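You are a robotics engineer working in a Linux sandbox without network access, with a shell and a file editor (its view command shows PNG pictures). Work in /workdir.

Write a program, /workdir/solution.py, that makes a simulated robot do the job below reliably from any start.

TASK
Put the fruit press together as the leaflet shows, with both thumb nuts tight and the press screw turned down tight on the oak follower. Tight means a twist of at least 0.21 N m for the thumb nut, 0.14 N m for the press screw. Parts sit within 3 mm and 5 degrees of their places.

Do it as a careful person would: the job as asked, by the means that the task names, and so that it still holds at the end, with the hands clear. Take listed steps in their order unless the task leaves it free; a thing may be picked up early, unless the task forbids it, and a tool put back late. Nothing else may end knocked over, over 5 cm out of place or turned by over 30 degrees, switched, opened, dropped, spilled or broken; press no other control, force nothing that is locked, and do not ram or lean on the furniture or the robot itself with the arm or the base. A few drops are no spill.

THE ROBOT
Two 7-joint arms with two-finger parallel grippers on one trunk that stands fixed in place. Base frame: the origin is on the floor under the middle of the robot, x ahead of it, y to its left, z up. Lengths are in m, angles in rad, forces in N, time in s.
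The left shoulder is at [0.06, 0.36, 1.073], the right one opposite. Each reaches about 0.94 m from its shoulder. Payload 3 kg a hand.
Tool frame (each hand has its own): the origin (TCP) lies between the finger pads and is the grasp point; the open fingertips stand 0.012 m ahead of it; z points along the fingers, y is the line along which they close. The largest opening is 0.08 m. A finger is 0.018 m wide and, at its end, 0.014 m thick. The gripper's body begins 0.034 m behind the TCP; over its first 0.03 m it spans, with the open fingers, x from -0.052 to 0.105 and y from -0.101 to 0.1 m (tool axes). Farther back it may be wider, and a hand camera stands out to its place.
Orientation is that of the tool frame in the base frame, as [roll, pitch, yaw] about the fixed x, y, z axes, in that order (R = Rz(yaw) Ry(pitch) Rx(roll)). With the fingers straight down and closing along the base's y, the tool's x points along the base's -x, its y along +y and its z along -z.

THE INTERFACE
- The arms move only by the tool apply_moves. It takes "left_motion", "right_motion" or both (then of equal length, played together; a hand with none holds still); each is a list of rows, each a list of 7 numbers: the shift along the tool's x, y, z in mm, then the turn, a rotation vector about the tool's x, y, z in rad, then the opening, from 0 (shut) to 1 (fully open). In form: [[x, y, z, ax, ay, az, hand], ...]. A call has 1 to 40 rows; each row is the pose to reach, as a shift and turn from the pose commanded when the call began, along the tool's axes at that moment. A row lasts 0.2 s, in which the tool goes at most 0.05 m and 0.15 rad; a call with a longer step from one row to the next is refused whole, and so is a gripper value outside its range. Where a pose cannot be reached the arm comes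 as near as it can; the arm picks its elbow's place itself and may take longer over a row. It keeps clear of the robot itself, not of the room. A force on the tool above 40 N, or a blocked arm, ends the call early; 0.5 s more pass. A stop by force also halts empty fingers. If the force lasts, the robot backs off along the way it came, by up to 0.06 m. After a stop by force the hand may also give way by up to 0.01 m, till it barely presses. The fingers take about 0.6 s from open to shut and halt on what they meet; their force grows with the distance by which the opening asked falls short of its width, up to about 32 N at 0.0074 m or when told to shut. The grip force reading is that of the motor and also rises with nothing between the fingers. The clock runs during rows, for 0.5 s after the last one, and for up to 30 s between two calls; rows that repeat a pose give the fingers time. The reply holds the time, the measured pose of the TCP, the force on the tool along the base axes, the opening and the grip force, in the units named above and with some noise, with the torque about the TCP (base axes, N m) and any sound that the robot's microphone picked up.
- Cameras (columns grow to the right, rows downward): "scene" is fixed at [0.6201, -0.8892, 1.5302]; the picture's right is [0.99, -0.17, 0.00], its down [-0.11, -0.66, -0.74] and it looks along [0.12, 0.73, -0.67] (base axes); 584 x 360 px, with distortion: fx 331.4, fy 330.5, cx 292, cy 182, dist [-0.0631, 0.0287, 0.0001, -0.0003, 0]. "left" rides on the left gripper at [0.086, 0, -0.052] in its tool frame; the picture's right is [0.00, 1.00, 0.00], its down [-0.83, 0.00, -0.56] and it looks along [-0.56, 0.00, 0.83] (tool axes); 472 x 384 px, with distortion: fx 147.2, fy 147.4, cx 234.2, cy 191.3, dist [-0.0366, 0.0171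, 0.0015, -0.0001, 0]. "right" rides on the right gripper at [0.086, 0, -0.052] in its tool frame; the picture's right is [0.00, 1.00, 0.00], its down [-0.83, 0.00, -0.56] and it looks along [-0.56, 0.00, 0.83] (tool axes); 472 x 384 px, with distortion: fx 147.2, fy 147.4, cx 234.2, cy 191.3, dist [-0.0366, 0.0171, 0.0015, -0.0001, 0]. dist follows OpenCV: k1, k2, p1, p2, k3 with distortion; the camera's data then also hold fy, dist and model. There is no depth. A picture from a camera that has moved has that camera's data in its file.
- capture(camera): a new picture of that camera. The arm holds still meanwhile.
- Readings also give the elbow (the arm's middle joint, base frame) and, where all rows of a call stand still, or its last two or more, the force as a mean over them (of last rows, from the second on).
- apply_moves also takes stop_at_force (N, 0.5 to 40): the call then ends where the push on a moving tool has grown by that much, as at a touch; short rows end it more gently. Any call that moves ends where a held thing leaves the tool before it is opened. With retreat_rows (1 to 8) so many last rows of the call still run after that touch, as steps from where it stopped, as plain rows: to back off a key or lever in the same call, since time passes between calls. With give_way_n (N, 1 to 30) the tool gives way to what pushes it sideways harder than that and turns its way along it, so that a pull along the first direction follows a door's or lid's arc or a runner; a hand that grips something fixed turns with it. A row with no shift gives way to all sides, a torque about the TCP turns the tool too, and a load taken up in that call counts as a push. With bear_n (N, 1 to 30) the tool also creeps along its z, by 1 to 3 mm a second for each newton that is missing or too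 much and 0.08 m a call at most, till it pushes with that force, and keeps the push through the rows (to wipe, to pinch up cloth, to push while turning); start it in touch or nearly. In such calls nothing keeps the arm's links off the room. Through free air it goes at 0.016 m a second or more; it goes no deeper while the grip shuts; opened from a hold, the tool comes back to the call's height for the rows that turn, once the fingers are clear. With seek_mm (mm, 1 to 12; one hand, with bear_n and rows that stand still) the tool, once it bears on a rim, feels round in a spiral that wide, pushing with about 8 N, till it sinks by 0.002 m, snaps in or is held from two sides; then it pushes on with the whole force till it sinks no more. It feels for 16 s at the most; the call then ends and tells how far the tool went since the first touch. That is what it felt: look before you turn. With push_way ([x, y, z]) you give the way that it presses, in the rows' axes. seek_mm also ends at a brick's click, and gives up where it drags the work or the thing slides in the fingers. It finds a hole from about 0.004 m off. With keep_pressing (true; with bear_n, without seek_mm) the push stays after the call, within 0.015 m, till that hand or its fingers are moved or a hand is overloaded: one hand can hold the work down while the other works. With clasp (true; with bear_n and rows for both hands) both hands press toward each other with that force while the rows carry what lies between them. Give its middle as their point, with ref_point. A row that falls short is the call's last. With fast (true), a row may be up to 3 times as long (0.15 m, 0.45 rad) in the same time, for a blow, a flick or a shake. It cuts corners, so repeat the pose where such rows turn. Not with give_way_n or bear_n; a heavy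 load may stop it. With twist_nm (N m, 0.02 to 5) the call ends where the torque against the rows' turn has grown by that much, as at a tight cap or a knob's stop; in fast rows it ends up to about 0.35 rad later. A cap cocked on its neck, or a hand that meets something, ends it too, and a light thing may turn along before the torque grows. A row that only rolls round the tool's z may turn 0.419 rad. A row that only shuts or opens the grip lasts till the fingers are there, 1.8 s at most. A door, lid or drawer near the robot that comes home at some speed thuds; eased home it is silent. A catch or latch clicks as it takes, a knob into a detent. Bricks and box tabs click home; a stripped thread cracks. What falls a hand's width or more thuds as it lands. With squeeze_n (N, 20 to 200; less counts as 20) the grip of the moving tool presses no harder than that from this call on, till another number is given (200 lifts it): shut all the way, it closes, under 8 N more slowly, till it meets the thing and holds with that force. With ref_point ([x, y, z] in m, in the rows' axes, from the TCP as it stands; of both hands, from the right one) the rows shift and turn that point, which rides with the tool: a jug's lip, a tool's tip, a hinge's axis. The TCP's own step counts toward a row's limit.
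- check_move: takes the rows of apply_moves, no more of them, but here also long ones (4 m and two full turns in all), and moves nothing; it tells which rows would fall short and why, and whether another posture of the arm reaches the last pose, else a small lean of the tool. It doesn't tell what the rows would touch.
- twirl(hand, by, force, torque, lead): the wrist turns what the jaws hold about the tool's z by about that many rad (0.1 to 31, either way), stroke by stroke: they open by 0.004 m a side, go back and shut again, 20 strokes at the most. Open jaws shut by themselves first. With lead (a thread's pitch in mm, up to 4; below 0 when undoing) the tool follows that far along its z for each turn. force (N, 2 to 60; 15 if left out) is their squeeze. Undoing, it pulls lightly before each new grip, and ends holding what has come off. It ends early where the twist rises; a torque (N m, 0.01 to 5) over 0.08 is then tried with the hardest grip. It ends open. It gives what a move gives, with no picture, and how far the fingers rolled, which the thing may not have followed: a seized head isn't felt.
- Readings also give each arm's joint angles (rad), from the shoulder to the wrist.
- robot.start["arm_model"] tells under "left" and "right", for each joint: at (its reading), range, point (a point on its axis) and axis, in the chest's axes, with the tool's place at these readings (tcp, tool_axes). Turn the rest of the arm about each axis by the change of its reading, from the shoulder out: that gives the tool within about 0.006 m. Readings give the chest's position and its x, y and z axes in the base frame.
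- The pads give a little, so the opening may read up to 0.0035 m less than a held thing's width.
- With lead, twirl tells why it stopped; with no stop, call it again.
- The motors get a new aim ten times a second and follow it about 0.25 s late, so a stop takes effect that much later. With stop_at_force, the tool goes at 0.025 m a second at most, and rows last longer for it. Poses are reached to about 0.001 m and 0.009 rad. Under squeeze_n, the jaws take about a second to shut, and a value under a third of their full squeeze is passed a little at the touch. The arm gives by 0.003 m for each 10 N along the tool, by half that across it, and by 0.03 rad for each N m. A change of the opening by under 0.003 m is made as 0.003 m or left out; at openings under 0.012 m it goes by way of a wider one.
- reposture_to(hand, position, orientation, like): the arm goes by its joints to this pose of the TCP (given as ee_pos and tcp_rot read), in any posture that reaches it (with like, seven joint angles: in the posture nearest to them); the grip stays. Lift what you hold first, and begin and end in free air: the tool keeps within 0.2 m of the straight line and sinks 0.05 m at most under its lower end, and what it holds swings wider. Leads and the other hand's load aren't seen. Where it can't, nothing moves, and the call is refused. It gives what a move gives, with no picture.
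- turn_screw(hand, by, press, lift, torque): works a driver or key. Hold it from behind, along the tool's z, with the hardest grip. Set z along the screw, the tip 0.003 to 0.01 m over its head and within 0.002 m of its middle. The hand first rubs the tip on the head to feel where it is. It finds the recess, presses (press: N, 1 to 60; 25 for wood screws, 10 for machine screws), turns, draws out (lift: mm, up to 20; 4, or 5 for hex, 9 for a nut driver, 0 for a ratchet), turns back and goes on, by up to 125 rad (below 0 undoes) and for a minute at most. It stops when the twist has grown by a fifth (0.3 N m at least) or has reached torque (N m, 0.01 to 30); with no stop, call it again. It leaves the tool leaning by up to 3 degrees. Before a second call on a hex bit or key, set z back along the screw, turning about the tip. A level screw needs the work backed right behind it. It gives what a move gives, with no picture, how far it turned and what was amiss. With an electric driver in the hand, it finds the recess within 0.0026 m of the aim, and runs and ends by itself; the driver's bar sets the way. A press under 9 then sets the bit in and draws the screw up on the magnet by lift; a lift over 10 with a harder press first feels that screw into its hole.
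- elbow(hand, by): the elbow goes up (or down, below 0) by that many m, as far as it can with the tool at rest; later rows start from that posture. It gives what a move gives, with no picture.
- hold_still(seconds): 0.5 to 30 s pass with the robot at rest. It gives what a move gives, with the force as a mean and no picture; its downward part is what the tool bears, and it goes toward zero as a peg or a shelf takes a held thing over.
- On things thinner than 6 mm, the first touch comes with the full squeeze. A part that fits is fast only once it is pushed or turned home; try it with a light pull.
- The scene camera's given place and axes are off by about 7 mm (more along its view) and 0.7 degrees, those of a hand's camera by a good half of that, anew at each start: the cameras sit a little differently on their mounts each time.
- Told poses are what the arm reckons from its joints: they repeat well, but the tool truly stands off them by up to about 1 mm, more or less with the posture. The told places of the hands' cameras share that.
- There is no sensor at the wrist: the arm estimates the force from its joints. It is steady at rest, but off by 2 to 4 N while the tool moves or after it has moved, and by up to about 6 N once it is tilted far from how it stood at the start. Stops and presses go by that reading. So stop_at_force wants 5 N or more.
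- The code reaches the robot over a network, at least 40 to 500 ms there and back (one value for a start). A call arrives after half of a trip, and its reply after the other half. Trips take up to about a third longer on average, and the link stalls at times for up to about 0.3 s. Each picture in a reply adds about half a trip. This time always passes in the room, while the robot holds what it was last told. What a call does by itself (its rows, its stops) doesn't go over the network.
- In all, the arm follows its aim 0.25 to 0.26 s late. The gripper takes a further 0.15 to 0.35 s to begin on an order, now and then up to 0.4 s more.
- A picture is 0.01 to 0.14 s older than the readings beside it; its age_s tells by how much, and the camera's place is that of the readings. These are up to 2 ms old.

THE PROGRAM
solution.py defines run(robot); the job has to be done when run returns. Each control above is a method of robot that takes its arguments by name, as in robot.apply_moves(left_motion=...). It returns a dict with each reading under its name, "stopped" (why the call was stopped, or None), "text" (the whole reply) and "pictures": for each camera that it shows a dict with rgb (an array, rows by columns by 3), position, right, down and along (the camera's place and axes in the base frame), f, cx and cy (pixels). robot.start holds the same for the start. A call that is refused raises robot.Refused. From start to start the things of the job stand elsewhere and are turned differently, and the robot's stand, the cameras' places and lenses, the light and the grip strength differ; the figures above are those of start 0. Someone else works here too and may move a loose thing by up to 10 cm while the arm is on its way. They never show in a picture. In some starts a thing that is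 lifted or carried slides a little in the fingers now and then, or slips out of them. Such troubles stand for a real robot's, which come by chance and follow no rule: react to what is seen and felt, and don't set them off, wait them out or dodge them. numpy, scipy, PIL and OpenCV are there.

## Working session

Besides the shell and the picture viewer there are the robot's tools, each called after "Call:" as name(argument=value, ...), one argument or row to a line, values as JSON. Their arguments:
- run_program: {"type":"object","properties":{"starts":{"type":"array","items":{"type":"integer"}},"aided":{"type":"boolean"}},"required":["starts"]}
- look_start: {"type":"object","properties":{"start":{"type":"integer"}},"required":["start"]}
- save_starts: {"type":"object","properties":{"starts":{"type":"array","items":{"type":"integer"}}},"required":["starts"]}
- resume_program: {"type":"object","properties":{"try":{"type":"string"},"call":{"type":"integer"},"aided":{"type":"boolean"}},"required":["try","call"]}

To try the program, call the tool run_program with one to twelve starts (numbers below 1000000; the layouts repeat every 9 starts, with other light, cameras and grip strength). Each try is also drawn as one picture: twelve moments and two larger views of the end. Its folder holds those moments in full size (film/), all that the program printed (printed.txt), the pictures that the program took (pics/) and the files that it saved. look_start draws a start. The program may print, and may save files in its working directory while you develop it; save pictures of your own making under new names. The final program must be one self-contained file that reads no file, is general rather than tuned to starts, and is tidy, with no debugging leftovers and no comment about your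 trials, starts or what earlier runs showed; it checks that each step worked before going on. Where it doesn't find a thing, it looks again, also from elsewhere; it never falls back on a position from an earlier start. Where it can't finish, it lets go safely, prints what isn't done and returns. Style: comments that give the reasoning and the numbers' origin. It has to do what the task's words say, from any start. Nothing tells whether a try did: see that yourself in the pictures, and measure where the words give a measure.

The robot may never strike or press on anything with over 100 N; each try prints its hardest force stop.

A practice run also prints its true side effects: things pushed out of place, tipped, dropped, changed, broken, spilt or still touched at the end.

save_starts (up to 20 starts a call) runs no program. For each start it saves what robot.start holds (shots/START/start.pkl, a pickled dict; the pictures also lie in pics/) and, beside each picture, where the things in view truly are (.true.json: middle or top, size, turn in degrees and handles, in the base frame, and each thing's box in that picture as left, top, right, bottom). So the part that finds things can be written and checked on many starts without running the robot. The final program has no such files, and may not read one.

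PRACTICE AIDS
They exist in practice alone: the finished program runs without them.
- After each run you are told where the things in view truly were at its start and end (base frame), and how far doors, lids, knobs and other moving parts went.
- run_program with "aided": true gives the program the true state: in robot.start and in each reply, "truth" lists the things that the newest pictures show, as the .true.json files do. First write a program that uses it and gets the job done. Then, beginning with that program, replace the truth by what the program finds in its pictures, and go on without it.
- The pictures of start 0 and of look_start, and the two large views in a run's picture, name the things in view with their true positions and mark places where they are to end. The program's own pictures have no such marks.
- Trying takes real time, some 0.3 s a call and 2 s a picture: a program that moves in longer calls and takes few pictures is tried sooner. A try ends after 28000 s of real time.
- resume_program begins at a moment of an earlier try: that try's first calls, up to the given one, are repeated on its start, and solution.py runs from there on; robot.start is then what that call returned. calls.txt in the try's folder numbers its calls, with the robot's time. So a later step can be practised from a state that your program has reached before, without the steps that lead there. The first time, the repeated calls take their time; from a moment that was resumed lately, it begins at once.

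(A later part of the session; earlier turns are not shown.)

```bash
cd /workdir && cat src/d_arm.py; cat src/b_parts.py
```

```text
# ----------------------------------------------------------------------------------------------
# The arms. A stance is [x, y, z, yaw, lean toward x, lean toward y]: unlike a pose, it tells which
# way round the wrist is wound. At yaw 0 the camera is on the robot's side of the fingers.
# ----------------------------------------------------------------------------------------------

FULL_OPENING, FINGERTIP = 0.08, 0.012


class Mishap(Exception):
    """Something went wrong that another attempt may mend."""


class Trouble(Exception):
    """The job cannot be finished."""


def tool_pose(stance):
    return frame(stance[:3], turn=(stance[5], -stance[4], 0)) @ frame(yaw=stance[3]) @ FINGERS_DOWN


def stance_of(pose, near_yaw):
    fingers = pose[:3, 2]
    lean = unit(fingers[:2]) * np.arctan2(length(fingers[:2]), -fingers[2])
    yaw = bearing(-(frame(turn=(-lean[1], lean[0], 0)) @ pose)[:3, 0])
    return np.r_[pose[:3, 3], yaw + TURN * np.round((near_yaw - yaw) / TURN), lean]


def raised(stance, by):
    return stance + np.r_[0, 0, by, 0, 0, 0]


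def between(start, end, step):
    """The stances of the rows from one stance to another; a row may turn by 0.15 rad at most."""
    change = end - start
    count = int(np.ceil(max(length(change[:3]) / step, (abs(change[3]) + length(change[4:])) / 0.14, 1)))
    return [start + change * k / count for k in range(1, count + 1)]


class Arm:
    """One arm, its camera, and the part that it holds."""

    def __init__(self, robot, side):
        self.robot, self.side, self.reply = robot, side, robot.start
        self.sign = 1 if side == 'left' else -1
        self.shoulder = np.add(robot.start['chest position'], (0.06, 0.36 * self.sign, 0))
        self.eye = Eye()
        self.opening = min(self.width, FULL_OPENING)
        self.load = None  # the part in the fingers, with its pose in the tool frame
        self.load_width = 0.0
        self.adopt_reading()

    @property
    def pose(self):
        turn = Rotation.from_euler('xyz', self.reply[f'{self.side}_tcp_rot']).as_rotvec()
        return frame(self.reply[f'{self.side}_ee_pos'], turn=turn)

    @property
    def width(self):
        return self.reply[f'{self.side}_gripper_width']

    @property
    def drift(self):
        """How far the tool stands from where it was told to."""
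        return stance_of(self.pose, self.aim[3]) - self.aim

    @property
    def swivel(self):
        """How far the upper arm is turned about itself; rows let that creep up till the shoulder is at its stop."""
        return abs(self.reply[f'{self.side}_joint angles'][2])

    def adopt_reading(self):
        """Rows count from the pose last commanded, which is kept in aim; after a halt that is the pose read."""
        wrist = self.reply[f'{self.side}_joint angles'][6]
        self.aim = stance_of(self.pose, self.azimuth(self.pose[:3, 3]) + self.sign * wrist)

    def azimuth(self, place):
        return bearing(place[:3] - self.shoulder)

    def distance(self, place):
        return length((place[:3] - self.shoulder)[:2])

    def easy_yaw(self, place):
        """The yaw at which the last joint is in the middle of its range of 2.86 rad either way."""
        return self.azimuth(place) - self.sign * TURN / 8

    def stance_for(self, pose):
        return stance_of(pose, self.easy_yaw(pose[:3, 3]))

    def knuckle(self, pose):
        """The pose of the sixth joint: 0.207 m behind the TCP, and 0.088 m aside toward the shoulder."""
        wrist, fingers = pose[:3, 3] - 0.207 * pose[:3, 2], pose[:3, 2]
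        axis = unit(np.cross(fingers, self.shoulder - wrist))
        aside = np.cross(axis, fingers)
        return np.vstack([np.c_[fingers, aside, axis, wrist + 0.088 * aside], [0, 0, 0, 1]])

    def slack(self, pose):
        """The reach to spare: stretched, the arm holds that joint 0.719 m out, of which 0.01 m are not used."""
        return 0.709 - length(self.knuckle(pose)[:3, 3] - self.shoulder)

    def within_reach(self, stance):
        """The stance, drawn toward the shoulder as far as need be."""
        for _ in range(4):
            short = max(0.0, -self.slack(tool_pose(stance)))
            stance = stance - np.r_[short * heading(self.azimuth(stance)), 0, 0, 0]
        return stance

    def play(self, stances, **options):
        """Plays rows through these stances; returns why they were stopped, or None."""
        while stances:
            # A call takes 40 rows, and a rotation vector tells less than half a turn.
            turned = [abs(s[3] - self.aim[3]) + length(s[4:] - self.aim[4:]) for s in stances[:40]]
            count = next((k for k, turn in enumerate(turned) if turn > 2.8), len(turned))
            moves = [inverse(tool_pose(self.aim)) @ tool_pose(stance) for stance in stances[:count]]
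            rows = [np.r_[1000 * move[:3, 3], Rotation.from_matrix(move[:3, :3]).as_rotvec(),
                          self.opening / FULL_OPENING].tolist() for move in moves]
            self.reply = self.robot.apply_moves(**{f'{self.side}_motion': rows}, **options)
            stopped, start = self.reply['stopped'], self.aim
            self.aim, stances = stances[count - 1], stances[count:]
            if stopped and "row's line" in stopped:
                way = unit((self.aim - start)[:3])
                self.aim = self.aim + np.r_[way * (way @ self.drift[:3]), 0, 0, 0]
            elif stopped:
                self.adopt_reading()
            if self.load and self.width < self.load_width - 0.005:
                name, self.load = self.load.name, None
                raise Mishap(f'the {name} slipped out of the fingers')
            if stopped:
                return stopped
        return None

    def go(self, *path, step=0.04):
        """Moves through free air and tells whether it got there. The repeated last row lets the arm settle."""
        stances = [self.aim]
        for stance in path:
            stances += between(stances[-1], stance, step)
        stopped = self.play(stances[1:] + stances[-1:])
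        if stopped:
            raise Mishap(f'the {self.side} hand was stopped on its way: {stopped}')
        short = max(length(self.drift[:3]) / 0.002, length(self.drift[3:]) / 0.02)
        if short > 1:
            self.adopt_reading()
        return short < 3

    def feel(self, goal, *careful, force=7):
        """Goes down till it touches or arrives; tells whether it touched. A stop comes 0.25 s late, so within
        4 mm of the heights given as careful the rows are 1.5 mm long, which adds 6 N at most."""
        stances, start = [], self.aim
        drop, gone = start[2] - goal[2], 0.0
        while gone < drop:
            near = any(-0.004 < start[2] - gone - height < 0.008 for height in careful)
            gone = min(drop, gone + (0.0015 if near else 0.005))
            stances.append(start + (goal - start) * gone / drop)
        return self.play(stances, stop_at_force=force) is not None

    def rub(self, goal):
        """Moves sideways while bearing down with 8 N."""
        down = (-tool_pose(self.aim)[2, :3]).tolist()
        self.play([self.aim] * 4 + between(self.aim, goal, 0.003), bear_n=8, push_way=down)
        self.adopt_reading()

    def straighten(self, goal):
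        """Goes by the joints to an upright stance at yaw 0, with the elbow up as it is when the robot starts."""
        turn = -self.sign * float(self.azimuth(goal))
        self.reply = self.robot.reposture_to(hand=self.side, position=goal[:3].tolist(), orientation=[np.pi, 0, np.pi],
                                             like=[turn, 0, 0, 2.2, 0, 1, turn])
        self.adopt_reading()

    def set_fingers(self, opening):
        self.opening = opening
        self.play([self.aim])

    def twirl(self, by, torque, lead):
        """Screws in what is between the fingers, which end open; tells whether the torque was reached."""
        self.reply = self.robot.twirl(hand=self.side, by=by, force=60, torque=torque, lead=lead)
        self.opening = min(self.width, FULL_OPENING)
        self.adopt_reading()
        return 'torque asked for' in (self.reply['stopped'] or '')

    def look(self):
        picture = self.robot.capture(camera=self.side)['pictures'][self.side]
        return View(picture, self.eye, Thing('fingers', finger_shape(self.width), self.pose))


# ----------------------------------------------------------------------------------------------
# The parts. Sizes were measured on the parts; z = 0 is the face on which a part stands.
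# ----------------------------------------------------------------------------------------------

STAVES = 11
STAVE_SIZE, STAVE_HEIGHT = (0.012, 0.032), 0.105
SOCKET_RADIUS, SOCKET_TOP, WELL_FLOOR, WELL_RADIUS = 0.066, 0.0484, 0.030, 0.056
ROD_SPAN, POST_TOP, ROD_TOP = 0.125, 0.100, 0.2055
DISC_HEIGHT, HOOP_HEIGHT, FOLLOWER_HEIGHT, SLEEVE_HEIGHT = 0.017, 0.021, 0.118, 0.072
BAR_HEIGHT, BOSS_TOP, NUT_HEIGHT, SCREW_HEIGHT = 0.018, 0.026, 0.016, 0.1
RACK_SLOTS = [(x, y) for x in (-0.052, 0, 0.052) for y in (-0.031, 0.031)]
RACK_FLOOR, RACK_TOP, STAND_TOP = 0.008, 0.0262, 0.012
STAND_PEGS, STAND_SCREW = (-0.052, -0.008), 0.04


def base_shape():
    """The axis of the basket is z, and x points away from the spout, at the first socket."""
    shape = Shape().ring_block(WELL_RADIUS, 0.079, 0.02, SOCKET_TOP, RED).ring_block(0.099, 0.1028, 0.02, 0.0508, RED)
    shape.block(circle(0.1), 0.02, WELL_FLOOR, RED).rim(0.1028, 0.0508)
    shape.add_spots(np.vstack([circle(0.03, count=4), circle(0.09, count=12)]) + WELL_FLOOR * UP, RED)
    for angle in TURN * np.arange(STAVES) / STAVES:
        shape.slot(rectangle(STAVE_SIZE, SOCKET_RADIUS * heading(angle)[:2], angle), SOCKET_TOP)
    shape.block(rectangle((0.04, 0.024), (-0.113, 0)), 0.027, 0.04, RED)
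    shape.add_spots([[-0.112, 0, 0.032], [-0.125, 0, 0.032]], RED)
    for y in -ROD_SPAN, ROD_SPAN:
        shape.join(Shape(bevel=0.0015).prism(rectangle((0.1685, 0.0265)), 0, 0.013, RED), frame((0, 1.006 * y, 0)))
        shape.block(rectangle((0.03, 0.0456), (0, 0.974 * y)), 0, 0.027, RED)
        shape.drum(0.0112, 0.027, POST_TOP, RED, (0, y))
        shape.block(circle(0.004, (0, y)), POST_TOP, ROD_TOP).barrels.append((0, y, POST_TOP, ROD_TOP, 0.0038))
        shape.rim(0.0036, ROD_TOP, (0, y), widths=(0, 1))
    return shape


def disc_shape():
    shape = Shape().drum(0.0547, 0, 0.003, MIRROR, ends=PALE).drum(0.0105, 0.003, DISC_HEIGHT, MIRROR)
    shape.add_spots(circle(0.05, count=12) + 0.003 * UP, PALE)
    return shape


def hoop_shape():
    """A wall that goes round the staves, and on top a flange that rests on them."""
    shape = Shape().ring_block(0.0745, 0.0785, 0, 0.018, BLACK).ring_block(0.0613, 0.078, 0.018, HOOP_HEIGHT, BLACK)
    shape.rim(0.0785, 0, facing=-1).rim(0.078, HOOP_HEIGHT, widths=(0.016, HOOP_HEIGHT))
    shape.rim(0.0745, 0, facing=-1, side=-1, widths=(0.004, 0.018)).rim(0.0613, 0.018, facing=-1, side=-1, widths=(0, 0))
    shape.rim(0.0613, HOOP_HEIGHT, side=-1).barrels.append((0, 0, 0, HOOP_HEIGHT, 0.0782))
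    shape.add_spots(circle(0.069, count=12) + HOOP_HEIGHT * UP, BLACK)
    return shape


def bar_shape():
    shape = Shape().prism(rectangle((0.2855, 0.034)), 0, BAR_HEIGHT, RED)
    shape.drum(0.015, BAR_HEIGHT, BOSS_TOP, BRASS, bore=0.0072)
    for x in -ROD_SPAN, ROD_SPAN:
        shape.hole(0.0045, BAR_HEIGHT, (x, 0))
        shape.add_spots([[x * share, 0, BAR_HEIGHT] for share in (0.3, 0.55)], RED)
    return shape


def screw_shape():
    """The knob is a hexagon with cut corners; two of its flats face along y."""
    knob = np.vstack([carry(frame(yaw=TURN * (k + 0.5) / 6), [[0.025, -0.01, 0], [0.025, 0.01, 0]]) for k in range(6)])
    return Shape().drum(0.006, 0, 0.085, MIRROR).prism(knob, 0.085, 0.098, BLACK)


def rack_shape():
    shape = Shape().prism(rectangle((0.1475, 0.119)), 0, RACK_TOP, WALNUT)
    for slot in RACK_SLOTS:
        shape.slot(rectangle((0.014, 0.034), slot), RACK_TOP)
    return shape


def stand_shape():
    shape = Shape().prism(rectangle((0.14, 0.07)), 0, STAND_TOP, WALNUT)
    return shape.drum(0.02, STAND_TOP, 0.038, WALNUT, (STAND_SCREW, 0))


BASE, DISC, HOOP, BAR = base_shape(), disc_shape(), hoop_shape(), bar_shape()
SCREW, RACK, STAND = screw_shape(), rack_shape(), stand_shape()
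STAVE = Shape(bevel=0.0024).prism(rectangle(STAVE_SIZE), 0, STAVE_HEIGHT, OAK)
FOLLOWER = Shape().drum(0.058, 0, 0.015, OAK).drum(0.0148, 0.015, FOLLOWER_HEIGHT, OAK, ends=PALE)
SLEEVE = Shape().drum(0.011, 0, SLEEVE_HEIGHT, MIRROR, bore=0.0043)
NUT = Shape().drum(0.009, 0, 0.0055, BRASS).drum(0.0147, 0.0055, NUT_HEIGHT, BRASS, bore=0.004)


def finger_shape(opening):
    """Both fingers in the tool frame, for an opening in m; they widen toward the palm."""
    shape = Shape()
    for side in -1, 1:
        shape.block(rectangle((0.018, 0.014), (0, side * (opening / 2 + 0.007))), -0.012, 0.012)
        shape.block(rectangle((0.02, 0.017), (0, side * (opening / 2 + 0.013))), -0.024, -0.012)
        shape.block(rectangle((0.02, 0.016), (0, side * (opening / 2 + 0.019))), -0.034, -0.024)
    return shape


def body_shape():
    """The gripper's body, the block on its back, the camera on its arm, and the wrist, in the tool frame."""
    shape = Shape().block(rectangle((0.046, 0.204)), -0.05, -0.034).block(rectangle((0.06, 0.204)), -0.115, -0.05)
    shape.block(rectangle((0.025, 0.036), (-0.0405, 0)), -0.087, -0.045)
    shape.block(rectangle((0.036, 0.03), (0.09, 0)), -0.088, -0.049)
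    shape.block(rectangle((0.05, 0.03), (0.05, 0)), -0.11, -0.08)
    return shape.block(circle(0.047), -0.29, -0.1).block(rectangle((0.05, 0.18)), -0.155, -0.11)


BODY = body_shape()
# The forearm's end, round the axis of the sixth joint; it bulges toward the robot's middle.
KNUCKLES = {side: Shape().block(circle(0.052), *ends).block(rectangle((0.1, 0.088), (0, -0.044)), -0.052, 0.052)
            for side, ends in (('left', (-0.13, 0.055)), ('right', (-0.055, 0.13)))}
FINGERS_DOWN = np.diag([-1.0, 1, -1, 1])
ANY_YAW = tuple(TURN * np.arange(24) / 24)


@dataclass(frozen=True)
class Kind:
    """How a kind of part is taken and put in."""

    shape: Shape
    width: float  # between the pads
    opening: float  # of the fingers on their way to it and from it
    floor: float  # height of the fingertips on the part
    yaws: tuple  # of the hand on the part
    seats: list  # its places on the base
    tops: list  # spots at which the fingers can press it home
    entry: float  # height over its seat at which it first meets the other parts
    mouth: float  # the same for the narrow way in
    guided: float  # the same for where it can be let go
    last: float = 0.0  # the same for where its thread begins, or the fingers come down on the staves
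    offsets: tuple = (0.0,)  # of the grip from the part's axis
    lead: float = 0.0  # of its thread, in mm
    torque: float = 0.0  # in N m, at which the task calls it tight
    reversible: bool = False  # whether it is the same either way up
    stands: bool = True  # whether it can be stood on the bench
    pinches: tuple = ()  # more ways to take it when it has fallen: floor, width and yaws


def grip_at(floor, yaw, lean, offset):
    """The tool's pose on a part, with the fingertips' lowest corner at the height of floor.

    The pads' middle, 6 mm behind their ends, lies on the part's axis or by offset beside it.
    """
    height = floor + 0.006 * abs(np.cos(lean)) + 0.009 * abs(np.sin(lean))
    return frame(yaw=yaw) @ frame((0, offset, height), turn=(0, -lean, 0)) @ FINGERS_DOWN @ frame((0, 0, -0.006))


def on_rods(height):
    return [frame((0, y, height)) for y in (ROD_SPAN, -ROD_SPAN)]


# The parts stack: staves and disc stand at the floor's level, the bar lies on the sleeves.
STAVE_TOP, BAR_LEVEL = WELL_FLOOR + STAVE_HEIGHT, POST_TOP + SLEEVE_HEIGHT
FOLLOWER_LEVEL = WELL_FLOOR + DISC_HEIGHT + 0.0005
SOCKETS = [frame(SOCKET_RADIUS * heading(angle) + WELL_FLOOR * UP, angle) for angle in TURN * np.arange(STAVES) / STAVES]
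# In the order of the leaflet's steps.
KINDS = {
    'drain disc': Kind(DISC, 0.021, 0.04, 0.0045, ANY_YAW, [frame(WELL_FLOOR * UP)], [DISC_HEIGHT * UP],
                       entry=0.0185, mouth=0.0185, guided=0.008),
    'stave': Kind(STAVE, 0.012, 0.024, 0.084, (TURN / 4, -TURN / 4), SOCKETS, [STAVE_HEIGHT * UP],
                  entry=STAVE_HEIGHT, mouth=0.0185, guided=0.012, reversible=True,
                  pinches=tuple((z, width, (yaw, yaw + TURN / 2)) for z in (0.004, 0.024, 0.043, 0.062, 0.082)
                                for width, yaw in zip(STAVE_SIZE, (TURN / 4, 0)))),
    'hoop': Kind(HOOP, 0.017, 0.034, 0.011, ANY_YAW, [frame((STAVE_TOP - 0.018) * UP)],
                 circle(0.069, count=3, phase=TURN / 4) + HOOP_HEIGHT * UP,
                 entry=0.018, mouth=0.018, guided=0.0155, last=0.008, offsets=(0.069, -0.069)),
    'follower': Kind(FOLLOWER, 0.03, 0.05, 0.094, ANY_YAW, [frame(FOLLOWER_LEVEL * UP)], [FOLLOWER_HEIGHT * UP],
                     entry=0.091, mouth=0.091, guided=0.03, pinches=((0.07, 0.03, ANY_YAW),)),
    'sleeve': Kind(SLEEVE, 0.022, 0.036, 0.056, ANY_YAW, on_rods(POST_TOP), [],
                   entry=0.1055, mouth=0.1055, guided=0.07, last=0.013, reversible=True,
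                   pinches=tuple((z, 0.022, ANY_YAW) for z in (0, 0.012, 0.027, 0.042))),
    'crossbar': Kind(BAR, 0.034, 0.05, 0.002, (0, TURN / 2), [frame(BAR_LEVEL * UP, TURN / 4)],
                     [(x, 0, BAR_HEIGHT) for x in (0.09, -0.09)], entry=0.0335, mouth=0.0335, guided=0.016),
    'thumb nut': Kind(NUT, 0.029, 0.045, 0.003, ANY_YAW, on_rods(BAR_LEVEL + BAR_HEIGHT), [NUT_HEIGHT * UP],
                      entry=0.0157, mouth=0.0157, guided=0.012, last=0.006, lead=1.25, torque=0.21),
    'press screw': Kind(SCREW, 0.0505, 0.068, 0.08, ANY_YAW[::2], [frame((FOLLOWER_LEVEL + FOLLOWER_HEIGHT) * UP)],
                        [SCREW_HEIGHT * UP], entry=0.033, mouth=0.033, guided=0.022, last=0.016, lead=3, torque=0.14,
                        stands=False, pinches=((0.06, 0.012, ANY_YAW[::2]),)),
}


def righted(part):
    """The same part, told the right way up if both its ends are alike."""
    return part.overturned() if KINDS[part.name].reversible and part.tilt > TURN / 4 else part
```

```bash
cd /workdir && cat src/e_bench.py
```

```text
# ----------------------------------------------------------------------------------------------
# The bench and what stands on it
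# ----------------------------------------------------------------------------------------------

# Where parts wait in their holders: name of the part and its pose on the holder.
BERTHS = {'rack': [('stave', frame((*slot, RACK_FLOOR))) for slot in RACK_SLOTS],
          'stand': [('sleeve', frame((x, 0, STAND_TOP))) for x in STAND_PEGS] + [('press screw', frame((STAND_SCREW, 0, 0)))]}
SHAPES = {'base': BASE, 'rack': RACK, 'stand': STAND, **{name: kind.shape for name, kind in KINDS.items()}}
ON_BENCH = ['rack', 'rack', 'stand', 'hoop', 'drain disc', 'follower', 'crossbar', 'thumb nut', 'thumb nut']
# How far a search has to turn each of them to meet all its looks.
TURNS = {'base': TURN / 2, 'rack': TURN / 4, 'stand': TURN / 2, 'crossbar': TURN / 4, 'stave': TURN / 4, 'press screw': TURN / 12}


class Bench:
    """All that is known of the work place."""

    def __init__(self):
        self.height = 0.74  # a usual bench; only the first search relies on it
        self.things = []
        self.front = None  # a pose on the front edge, with x pointing across the bench
        self.ends = None  # how far along that edge the bench has been seen

    def named(self, name):
        return [thing for thing in self.things if thing.name == name]

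    @property
    def base(self):
        return self.named('base')[0]

    def loose(self, name):
        return [thing for thing in self.named(name) if thing not in self.base.riders]

    def seated(self, name):
        return [thing for thing in self.base.riders if thing.name == name]

    def lacks(self, name):
        return len(self.named(name)) < len(KINDS[name].seats)

    def holder_of(self, part):
        return next((thing for thing in self.things if part in thing.riders), None)

    def apart_from(self, thing):
        return [other for other in self.things if other is not thing.original and other not in thing.riders]

    def add(self, thing, holder=None):
        self.things.append(thing)
        if holder:
            holder.riders.append(thing)
        return thing

    def remove(self, thing):
        for rider in list(thing.riders):
            self.remove(rider)
        if self.holder_of(thing):
            self.holder_of(thing).riders.remove(thing)
        self.things.remove(thing)

    def set_height(self, height):
        for thing in self.things:
            thing.pose = shifted(thing.pose, (height - self.height) * UP)
        self.height = height

    def points(self):
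        return np.vstack([thing.skin for thing in self.things] + [[[0, 0, self.height]]])

    def gap_under(self, shape, pose):
        return (shape.corners @ pose[2, :3]).min() + pose[2, 3] - self.height

    def gap_round(self, part, enough):
        """How near a part comes to the other things; below 0 it is sunk in one."""
        return min(thing.shape.gap(carry(inverse(thing.pose), part.skin), enough) for thing in self.apart_from(part))

    def find(self, name, views, middle, half):
        """Looks for one more thing of this name that stands on the bench; a holder may be full or empty."""
        thing = Thing(name, SHAPES[name], frame(self.height * UP))
        full = [Thing(part, SHAPES[part], thing.pose @ berth) for part, berth in BERTHS.get(name, [])]
        for thing.riders in [full, []] if full else [[]]:
            pose, mark = search(views, thing.laden(), self.things, middle, half, TURNS.get(name, 0))
            if mark > FOUND:
                self.take_stock(self.add(Thing(name, thing.shape, pose)), views)
                return True
        return False

    def take_stock(self, holder, views):
        """Sees which berths of a holder are taken."""
        for part, berth in BERTHS.get(holder.name, []):
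            self.add(Thing(part, SHAPES[part], holder.pose @ berth), holder)
        for rider in list(holder.riders):
            if self.turn_in_berth(rider, views) < STILL_THERE:
                self.remove(rider)

    def turn_in_berth(self, part, views):
        """Scores a part in its berth. Only the screw is free to turn there, and is turned as the pictures show."""
        pose, mark = match(views, part, self.things, 0.002, TURN / 12 * (part.shape is SCREW), 0.001)
        part.pose = shifted(pose, part.place - pose[:3, 3])
        return mark

    def in_sight(self, thing, views):
        return share_in_sight(views, thing.laden(), self.apart_from(thing)) > 0.25

    def follow(self, thing, views):
        """Looks for a thing and its riders within the 0.1 m by which someone may move it."""
        whole, others, turn = thing.laden(), self.apart_from(thing), TURNS.get(thing.name, 0)
        stayed = settle(views, whole, others, 0.008, min(turn, 0.1))
        went = search(views, whole, others, whole.skin.mean(0), (0.13, 0.13), turn)
        pose, mark = went if went[1] > max(FOUND, stayed[1] + 0.03) else stayed
        if mark > STILL_THERE:
            thing.move_to(pose)
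        return mark > STILL_THERE

    def refresh(self, views, place):
        """Brings up to date what stands round a place, so that it is not taken for a missing part."""
        for thing in self.things:
            if not self.holder_of(thing) and length((thing.place - place)[:2]) < 0.25 and self.in_sight(thing, views):
                self.follow(thing, views)
        for name in BERTHS:
            if len(self.named(name)) < ON_BENCH.count(name):
                self.find(name, views, place, (0.2, 0.2))

    def vacancies(self, name):
        """The empty berths and seats for a kind of part: holder and pose."""
        spots = [(holder, holder.pose @ berth) for holder in self.things
                 for part, berth in BERTHS.get(holder.name, []) if part == name]
        spots += [(self.base, seat) for seat in self.base.pose @ KINDS[name].seats]
        return [(holder, pose) for holder, pose in spots
                if all(length((rider.place - pose[:3, 3])[:2]) > 0.01 for rider in holder.riders if rider.name == name)]

    def hunt(self, name, views, middle, half, *hints):
        """Looks for a part that may have fallen in any way; returns the likeliest and its worth."""
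        part, relief = Thing(name, SHAPES[name], np.eye(4)), Relief(self.height, self.things)
        clues = [Clues(view, part.shape, self.things, self.top_in(view)) for view in views]

        def proof(twin):
            """The score, in full only if half of the part can show, with up to 0.1 more or less for the clues."""
            return (score(views, twin, self.things) * min(1, 2 * share_in_sight(views, twin, self.things))
                    + np.clip(sum(clue.likeness(twin.pose[None])[0] for clue in clues) / 100, -0.1, 0.1))

        def worth(twin):
            """The proof, less for floating, for sinking in and, the wider the part, for having turned over."""
            skin, sunk = twin.skin, -self.gap_round(twin, -0.002) - 0.002
            turned = np.ptp(part.shape.skin[:, 0]) ** 2 * (righted(twin).tilt > TURN / 3)
            return (proof(twin) - 10 * max(0, relief.clearance(skin) - 0.001) - 40 * turned
                    - 50 * max(0, self.height - 0.001 - skin[:, 2].min()) - 30 * min(sunk, 0.005))

        standing, _ = search(views, part.at(frame(self.height * UP)), self.things, middle, (half, half), TURNS.get(name, 0))
        berthed = [part.at(pose) for _, pose in self.vacancies(name) if length((pose[:3, 3] - middle)[:2]) < half]
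        caught = sorted((rock(views, twin, self.things) for twin in berthed), key=proof)[-2:]
        rough = [*hints, *caught, part.at(standing), *guess(clues, part, relief, middle, half)[:8]]
        best = max((sharpen(views, twin, self.things) for twin in rough), key=worth)
        floors = {self.height, max(self.height, relief.tops[relief.cells(best.middle)] - 1e-5)}
        laid = sorted((twin for floor in floors for twin in lay_out(views, best, self.things, floor)), key=worth)[-3:]
        best = max((sharpen(views, twin, self.things) for twin in [best, *laid]), key=worth)
        # A pose with all six freedoms always fits a little better, and is the less likely.
        found = [(best, worth(best) - 0.05), (laid[-1], worth(laid[-1]))]
        for twin in berthed:
            self.turn_in_berth(twin, views)
            found.append((twin, proof(twin)))
        return max(found, key=lambda hit: hit[1])

    def adopt(self, part):
        """Adds a part that was hunted down: to its holder if it has fallen into a berth or onto a seat."""
        part, kind = righted(part), KINDS[part.name]
        if part.name not in TURNS:
            # A round part is told with its y level, so that a grip across it can be level too.
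            part.pose = part.pose @ frame(yaw=bearing(part.pose[2]))
        for holder, pose in self.vacancies(part.name):
            off = part.place - pose[:3, 3]
            if part.tilt < 0.1 and length(off[:2]) < 0.003 and abs(off[2]) < (kind.guided if kind.lead else 0.003):
                return self.add(Thing(part.name, part.shape, shifted(part.pose, off * (-1, -1, 0))), holder)
        return self.add(Thing(part.name, part.shape, part.pose))

    def top_in(self, view):
        """Which pixels of a picture look at the bench's grey top."""
        pixels = np.dstack(np.meshgrid(np.arange(view.size[0]), np.arange(view.size[1])))
        rays = np.insert((pixels - view.centre) / view.focal, 2, 1, 2) @ view.pose[:3, :3].T
        spots = view.pose[:3, 3] + rays * (self.height - view.pose[2, 3]) / np.minimum(rays[..., 2:], -1e-3)
        return (abs(self.depth(spots) - 0.2) < 0.17) & (self.ends[0] < spots[..., 1]) & (spots[..., 1] < self.ends[1])

    def find_front(self, views):
        """The bench's front edge: its wooden trim is 0.025 m wide, and behind that the grey begins."""
        xs, ys = np.arange(0.4, 0.9, 0.004), self.base.place[1] + span(0.65, 0.025)
        grid = np.dstack([*np.meshgrid(xs, ys), np.full((len(ys), len(xs)), self.height)])
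        grey = np.zeros(grid.shape[:2], bool)
        for view in views:
            pixels, inside = view.pixels(carry(inverse(view.pose), grid))
            grey |= inside & (lookup(view.colours[GREY], pixels) > 0.5)
        runs = grey[:, :-2] & grey[:, 1:-1] & grey[:, 2:]
        slope, start = siegelslopes(xs[runs.argmax(1)][runs.any(1)], ys[runs.any(1)])
        self.front = frame((start - 0.025, 0, self.height), -np.arctan(slope))
        self.ends = ys[runs.any(1) & (abs(xs[runs.argmax(1)] - start - slope * ys) < 0.02)][[0, -1]]

    def depth(self, points):
        """How far points lie behind the front edge."""
        return carry(inverse(self.front), points)[..., 0]

    def free_places(self, part, shoulder):
        """Places to which a part can be moved as it lies, each with the poses that fit there; the roomy and
        near ones first. They keep to the bench's first 0.33 m: farther back stand the leaflet and whatever else."""
        others = cKDTree(np.vstack([thing.skin[:, :2] for thing in self.apart_from(part)]))
        grid = product(np.arange(0.08, 0.3, 0.03), np.arange(self.ends[0] + 0.06, self.ends[1] - 0.06, 0.03), [0])
        places, middle, told = carry(self.front, list(grid)), part.middle, []
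        merit = np.minimum(others.query(places[:, :2])[0], 0.1) - 0.2 * length(places - shoulder)
        for place in places[np.argsort(-merit)]:
            if any(length(place - other) < 0.05 for other in told):
                continue
            twins = [part.at(frame(place * (1, 1, 0), yaw) @ shifted(part.pose, middle * (-1, -1, 0))) for yaw in ANY_YAW]
            poses = [twin.pose for twin in twins if abs(self.depth(twin.skin) - 0.175).max() < 0.155
                     and others.query(twin.skin[::3, :2])[0].min() > 0.025]
            if poses:
                told.append(place)
                yield place, poses


# ----------------------------------------------------------------------------------------------
# Choosing grips
# ----------------------------------------------------------------------------------------------

LEAST_ROOM = 0.003  # between the hand's body and anything else; the fingers make do with half of it


class Site:
    """Rates the poses of one hand at a spot to which it comes straight down."""

    def __init__(self, arm, bench, place, rise, part=None, opening=None):
        self.arm, self.bench, self.rise = arm, bench, rise
        self.body_points = self.swept(bench.points(), place, 0.3)
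        self.fingers = finger_shape(opening) if part else None
        if part:
            self.finger_points = self.swept(np.vstack([thing.skin for thing in bench.apart_from(part)]), place, 0.15)

    def swept(self, points, place, radius):
        """What the hand passes on its way down is in its way as if it reached down to the bench."""
        points = points[length((points - place)[:, :2]) < radius]
        points = np.vstack([points - drop * UP for drop in np.arange(0, 0.13, 0.02)])
        points = points[points[:, 2] > self.bench.height + 0.005]
        return points[np.unique(np.round(points / (0.003, 0.003, 0.005)), axis=0, return_index=True)[1]]

    def rate(self, pose):
        """Up to 1 for room round the hand, up to 0.5 for reach to spare, less for a wound wrist; -inf if unfit."""
        room = min(0.02, self.bench.gap_under(BODY, pose))
        if room < LEAST_ROOM or (self.fingers and self.bench.gap_under(self.fingers, pose) < 0.0012):
            return -np.inf
        stance = self.arm.stance_for(pose)
        twist = abs(stance[3] - self.arm.easy_yaw(stance))
        slack = min(self.arm.slack(pose), self.arm.slack(shifted(pose, self.rise * UP)))
        if slack < 0 or twist > 2.5:
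            return -np.inf
        room = BODY.gap(carry(inverse(pose), self.body_points), room)
        room = KNUCKLES[self.arm.side].gap(carry(inverse(self.arm.knuckle(pose)), self.body_points), room)
        if self.fingers:
            room = min(room, 2 * self.fingers.gap(carry(inverse(pose), self.finger_points), 0.01))
        return 1.3 - 0.006 / room + min(slack, 0.025) / 0.05 - 0.03 * twist ** 2 if room > LEAST_ROOM else -np.inf


def fingertip_poses(arm, spot, leans, yaws, asides=(0,)):
    """Poses that set the shut fingertips on a spot, with the fingers pointing away from the shoulder or aside."""
    return [frame(spot + 0.009 * np.sin(lean) * UP, arm.azimuth(spot) + aside) @ frame(turn=(0, -lean, 0))
            @ frame(FINGERTIP * UP, yaw) @ FINGERS_DOWN for lean, yaw, aside in product(leans, yaws, asides)]


def best_of(options, rate):
    marks = [rate(option) for option in options]
    return options[int(np.argmax(marks))], max(marks)


@dataclass
class Plan:
    """An arm takes a part with a grip, and brings it to a goal."""

    mark: float = -np.inf
    arm: Arm = None
    part: Thing = None
    grip: np.ndarray = None
    width: float = 0.0
    opening: float = 0.0
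    goal: np.ndarray = None

    def __bool__(self):
        return bool(np.isfinite(self.mark))


def plan_seat(arm, bench, part, seat):
    """The best grip with which this arm can take a part and lower it onto a seat.

    The part is symmetric, so only the hand's lean and offset have to be the same at both ends;
    the plan's goal is the seat, turned as it suits the hand there.
    """
    kind = KINDS[part.name]
    source = Site(arm, bench, part.middle, 0.05, part, kind.opening)
    target = Site(arm, bench, seat[:3, 3], kind.entry - kind.last + 0.018)
    best = Plan()
    for lean in sorted(span(0.9, 0.075), key=abs):
        # No grip rates over 3, so the search ends when the lean alone costs more than is to be won.
        if best.mark > 3 - 1.5 * abs(lean):
            break
        for offset in kind.offsets:
            grips = [grip_at(kind.floor, yaw, lean, offset) for yaw in kind.yaws]
            first, first_mark = best_of(grips, lambda grip: source.rate(part.pose @ grip) - slant(part.pose @ grip))
            if np.isfinite(first_mark):
                second, second_mark = best_of(grips, lambda grip: target.rate(shifted(seat, kind.last * UP) @ grip))
                mark = first_mark + second_mark - 1.5 * abs(lean)
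                if mark > best.mark:
                    best = Plan(mark, arm, part, first, kind.width, kind.opening, seat @ second @ inverse(first))
    return best


def slant(pose):
    """What it costs that the fingers do not close level; beyond 30 degrees they cannot come from above."""
    return abs(pose[2, 1]) if abs(pose[2, 1]) < 0.5 and pose[2, 2] < -0.45 else np.inf


def pinches(arm, bench, part):
    """All the ways in which this arm can take a part as it lies, as plans without a goal."""
    kind = KINDS[part.name]
    for floor, width, yaws in (kind.floor, kind.width, kind.yaws), *kind.pinches:
        opening = width + kind.opening - kind.width
        site = Site(arm, bench, part.middle, 0.05, part, opening)
        for yaw, lean, offset in product(yaws, span(TURN / 2, 0.1), kind.offsets):
            pose = part.pose @ grip_at(floor, yaw, lean, offset)
            # On a low part the pads' corners have to do, so the hand may stay up to 0.01 m higher.
            for lift in np.arange(0, 0.011, 0.002) if np.isfinite(slant(pose)) else []:
                mark = site.rate(shifted(pose, lift * UP)) - slant(pose) - 40 * lift
                if np.isfinite(mark):
                    yield Plan(mark, arm, part, inverse(part.pose) @ shifted(pose, lift * UP), width, opening)
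                    break


def lies(bench, plan):
    """The ways in which a part held so can be laid on the bench, the more upright the better."""
    part, across = plan.part, plan.grip[:3, 1]
    for down in part.shape.rests[(abs(part.shape.rests @ across) < 0.15) & (part.shape.rests @ plan.grip[:3, 2] > 0.3)]:
        down = unit(down - across * (down @ across))
        tilt = righted(part.resting(down, 0)).tilt
        # A part lower than 0.035 m may be let go a little askew, and rocks into place.
        for skew in span(0.2, 0.1) if np.ptp(part.shape.corners @ down) < 0.035 else [0]:
            pose = part.resting(Rotation.from_rotvec(skew * across).apply(down), bench.height).pose
            room = min(0.02, bench.gap_under(BODY, pose @ plan.grip))
            if room > LEAST_ROOM and (KINDS[part.name].stands or tilt > 1):
                steep = -(pose @ plan.grip)[2, 2] - (part.pose @ plan.grip)[2, 2]
                yield replace(plan, mark=plan.mark - 0.006 / room - 4 * tilt - 2 * abs(skew) + 3 * steep, goal=pose)


def landings(bench, plan):
    """The plan, with its goal moved to free places of the bench at which the hand has room too."""
    part = plan.part.at(plan.goal)
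    for place, poses in bench.free_places(part, plan.arm.shoulder):
        site = Site(plan.arm, bench, place, 0.05, part, plan.opening)
        plans = [replace(plan, mark=site.rate(pose @ plan.grip), goal=pose) for pose in poses]
        yield from sorted(filter(None, plans), key=lambda landing: -landing.mark)[:9:2]


def slides(arm, bench, part):
    """The ways in which this arm can slide a part by 0.04 m and turn it a little, with the shut fingers
    on its near or far end. Those rate best that leave it clear of the rest, and nearer to the shoulder."""
    skin, ahead, least = part.skin, heading(arm.azimuth(part.place)), bench.gap_round(part, 0) - 0.001
    for way in ahead, -ahead:
        end = skin[skin @ way < (skin @ way).min() + 0.022]
        spot = np.r_[end[:, :2].mean(0), end[:, 2].max()]
        site = Site(arm, bench, spot, 0.05, part, 0.0)
        poses = [pose for pose in fingertip_poses(arm, spot, np.arange(0, 0.8, 0.07), ANY_YAW[::3], span(1, 0.5))
                 if np.isfinite(site.rate(pose) - slant(pose))]
        for shift, yaw in product(circle(0.04, count=16, phase=bearing(ahead)), span(0.35, 0.35)) if poses else []:
            move = frame(spot + shift, yaw) @ frame(-spot)
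            slid = part.at(move @ part.pose)
            room = bench.gap_round(slid, 0.005)
            if room > least and bench.depth(slid.middle) > 0.03:
                pose, mark = best_of(poses, lambda pose: site.rate(pose) + site.rate(move @ pose) - 3 * slant(pose))
                yield Plan(mark + 500 * room - 50 * arm.distance(spot + shift) - abs(yaw), arm, part,
                           inverse(part.pose) @ pose, goal=slid.pose)
```

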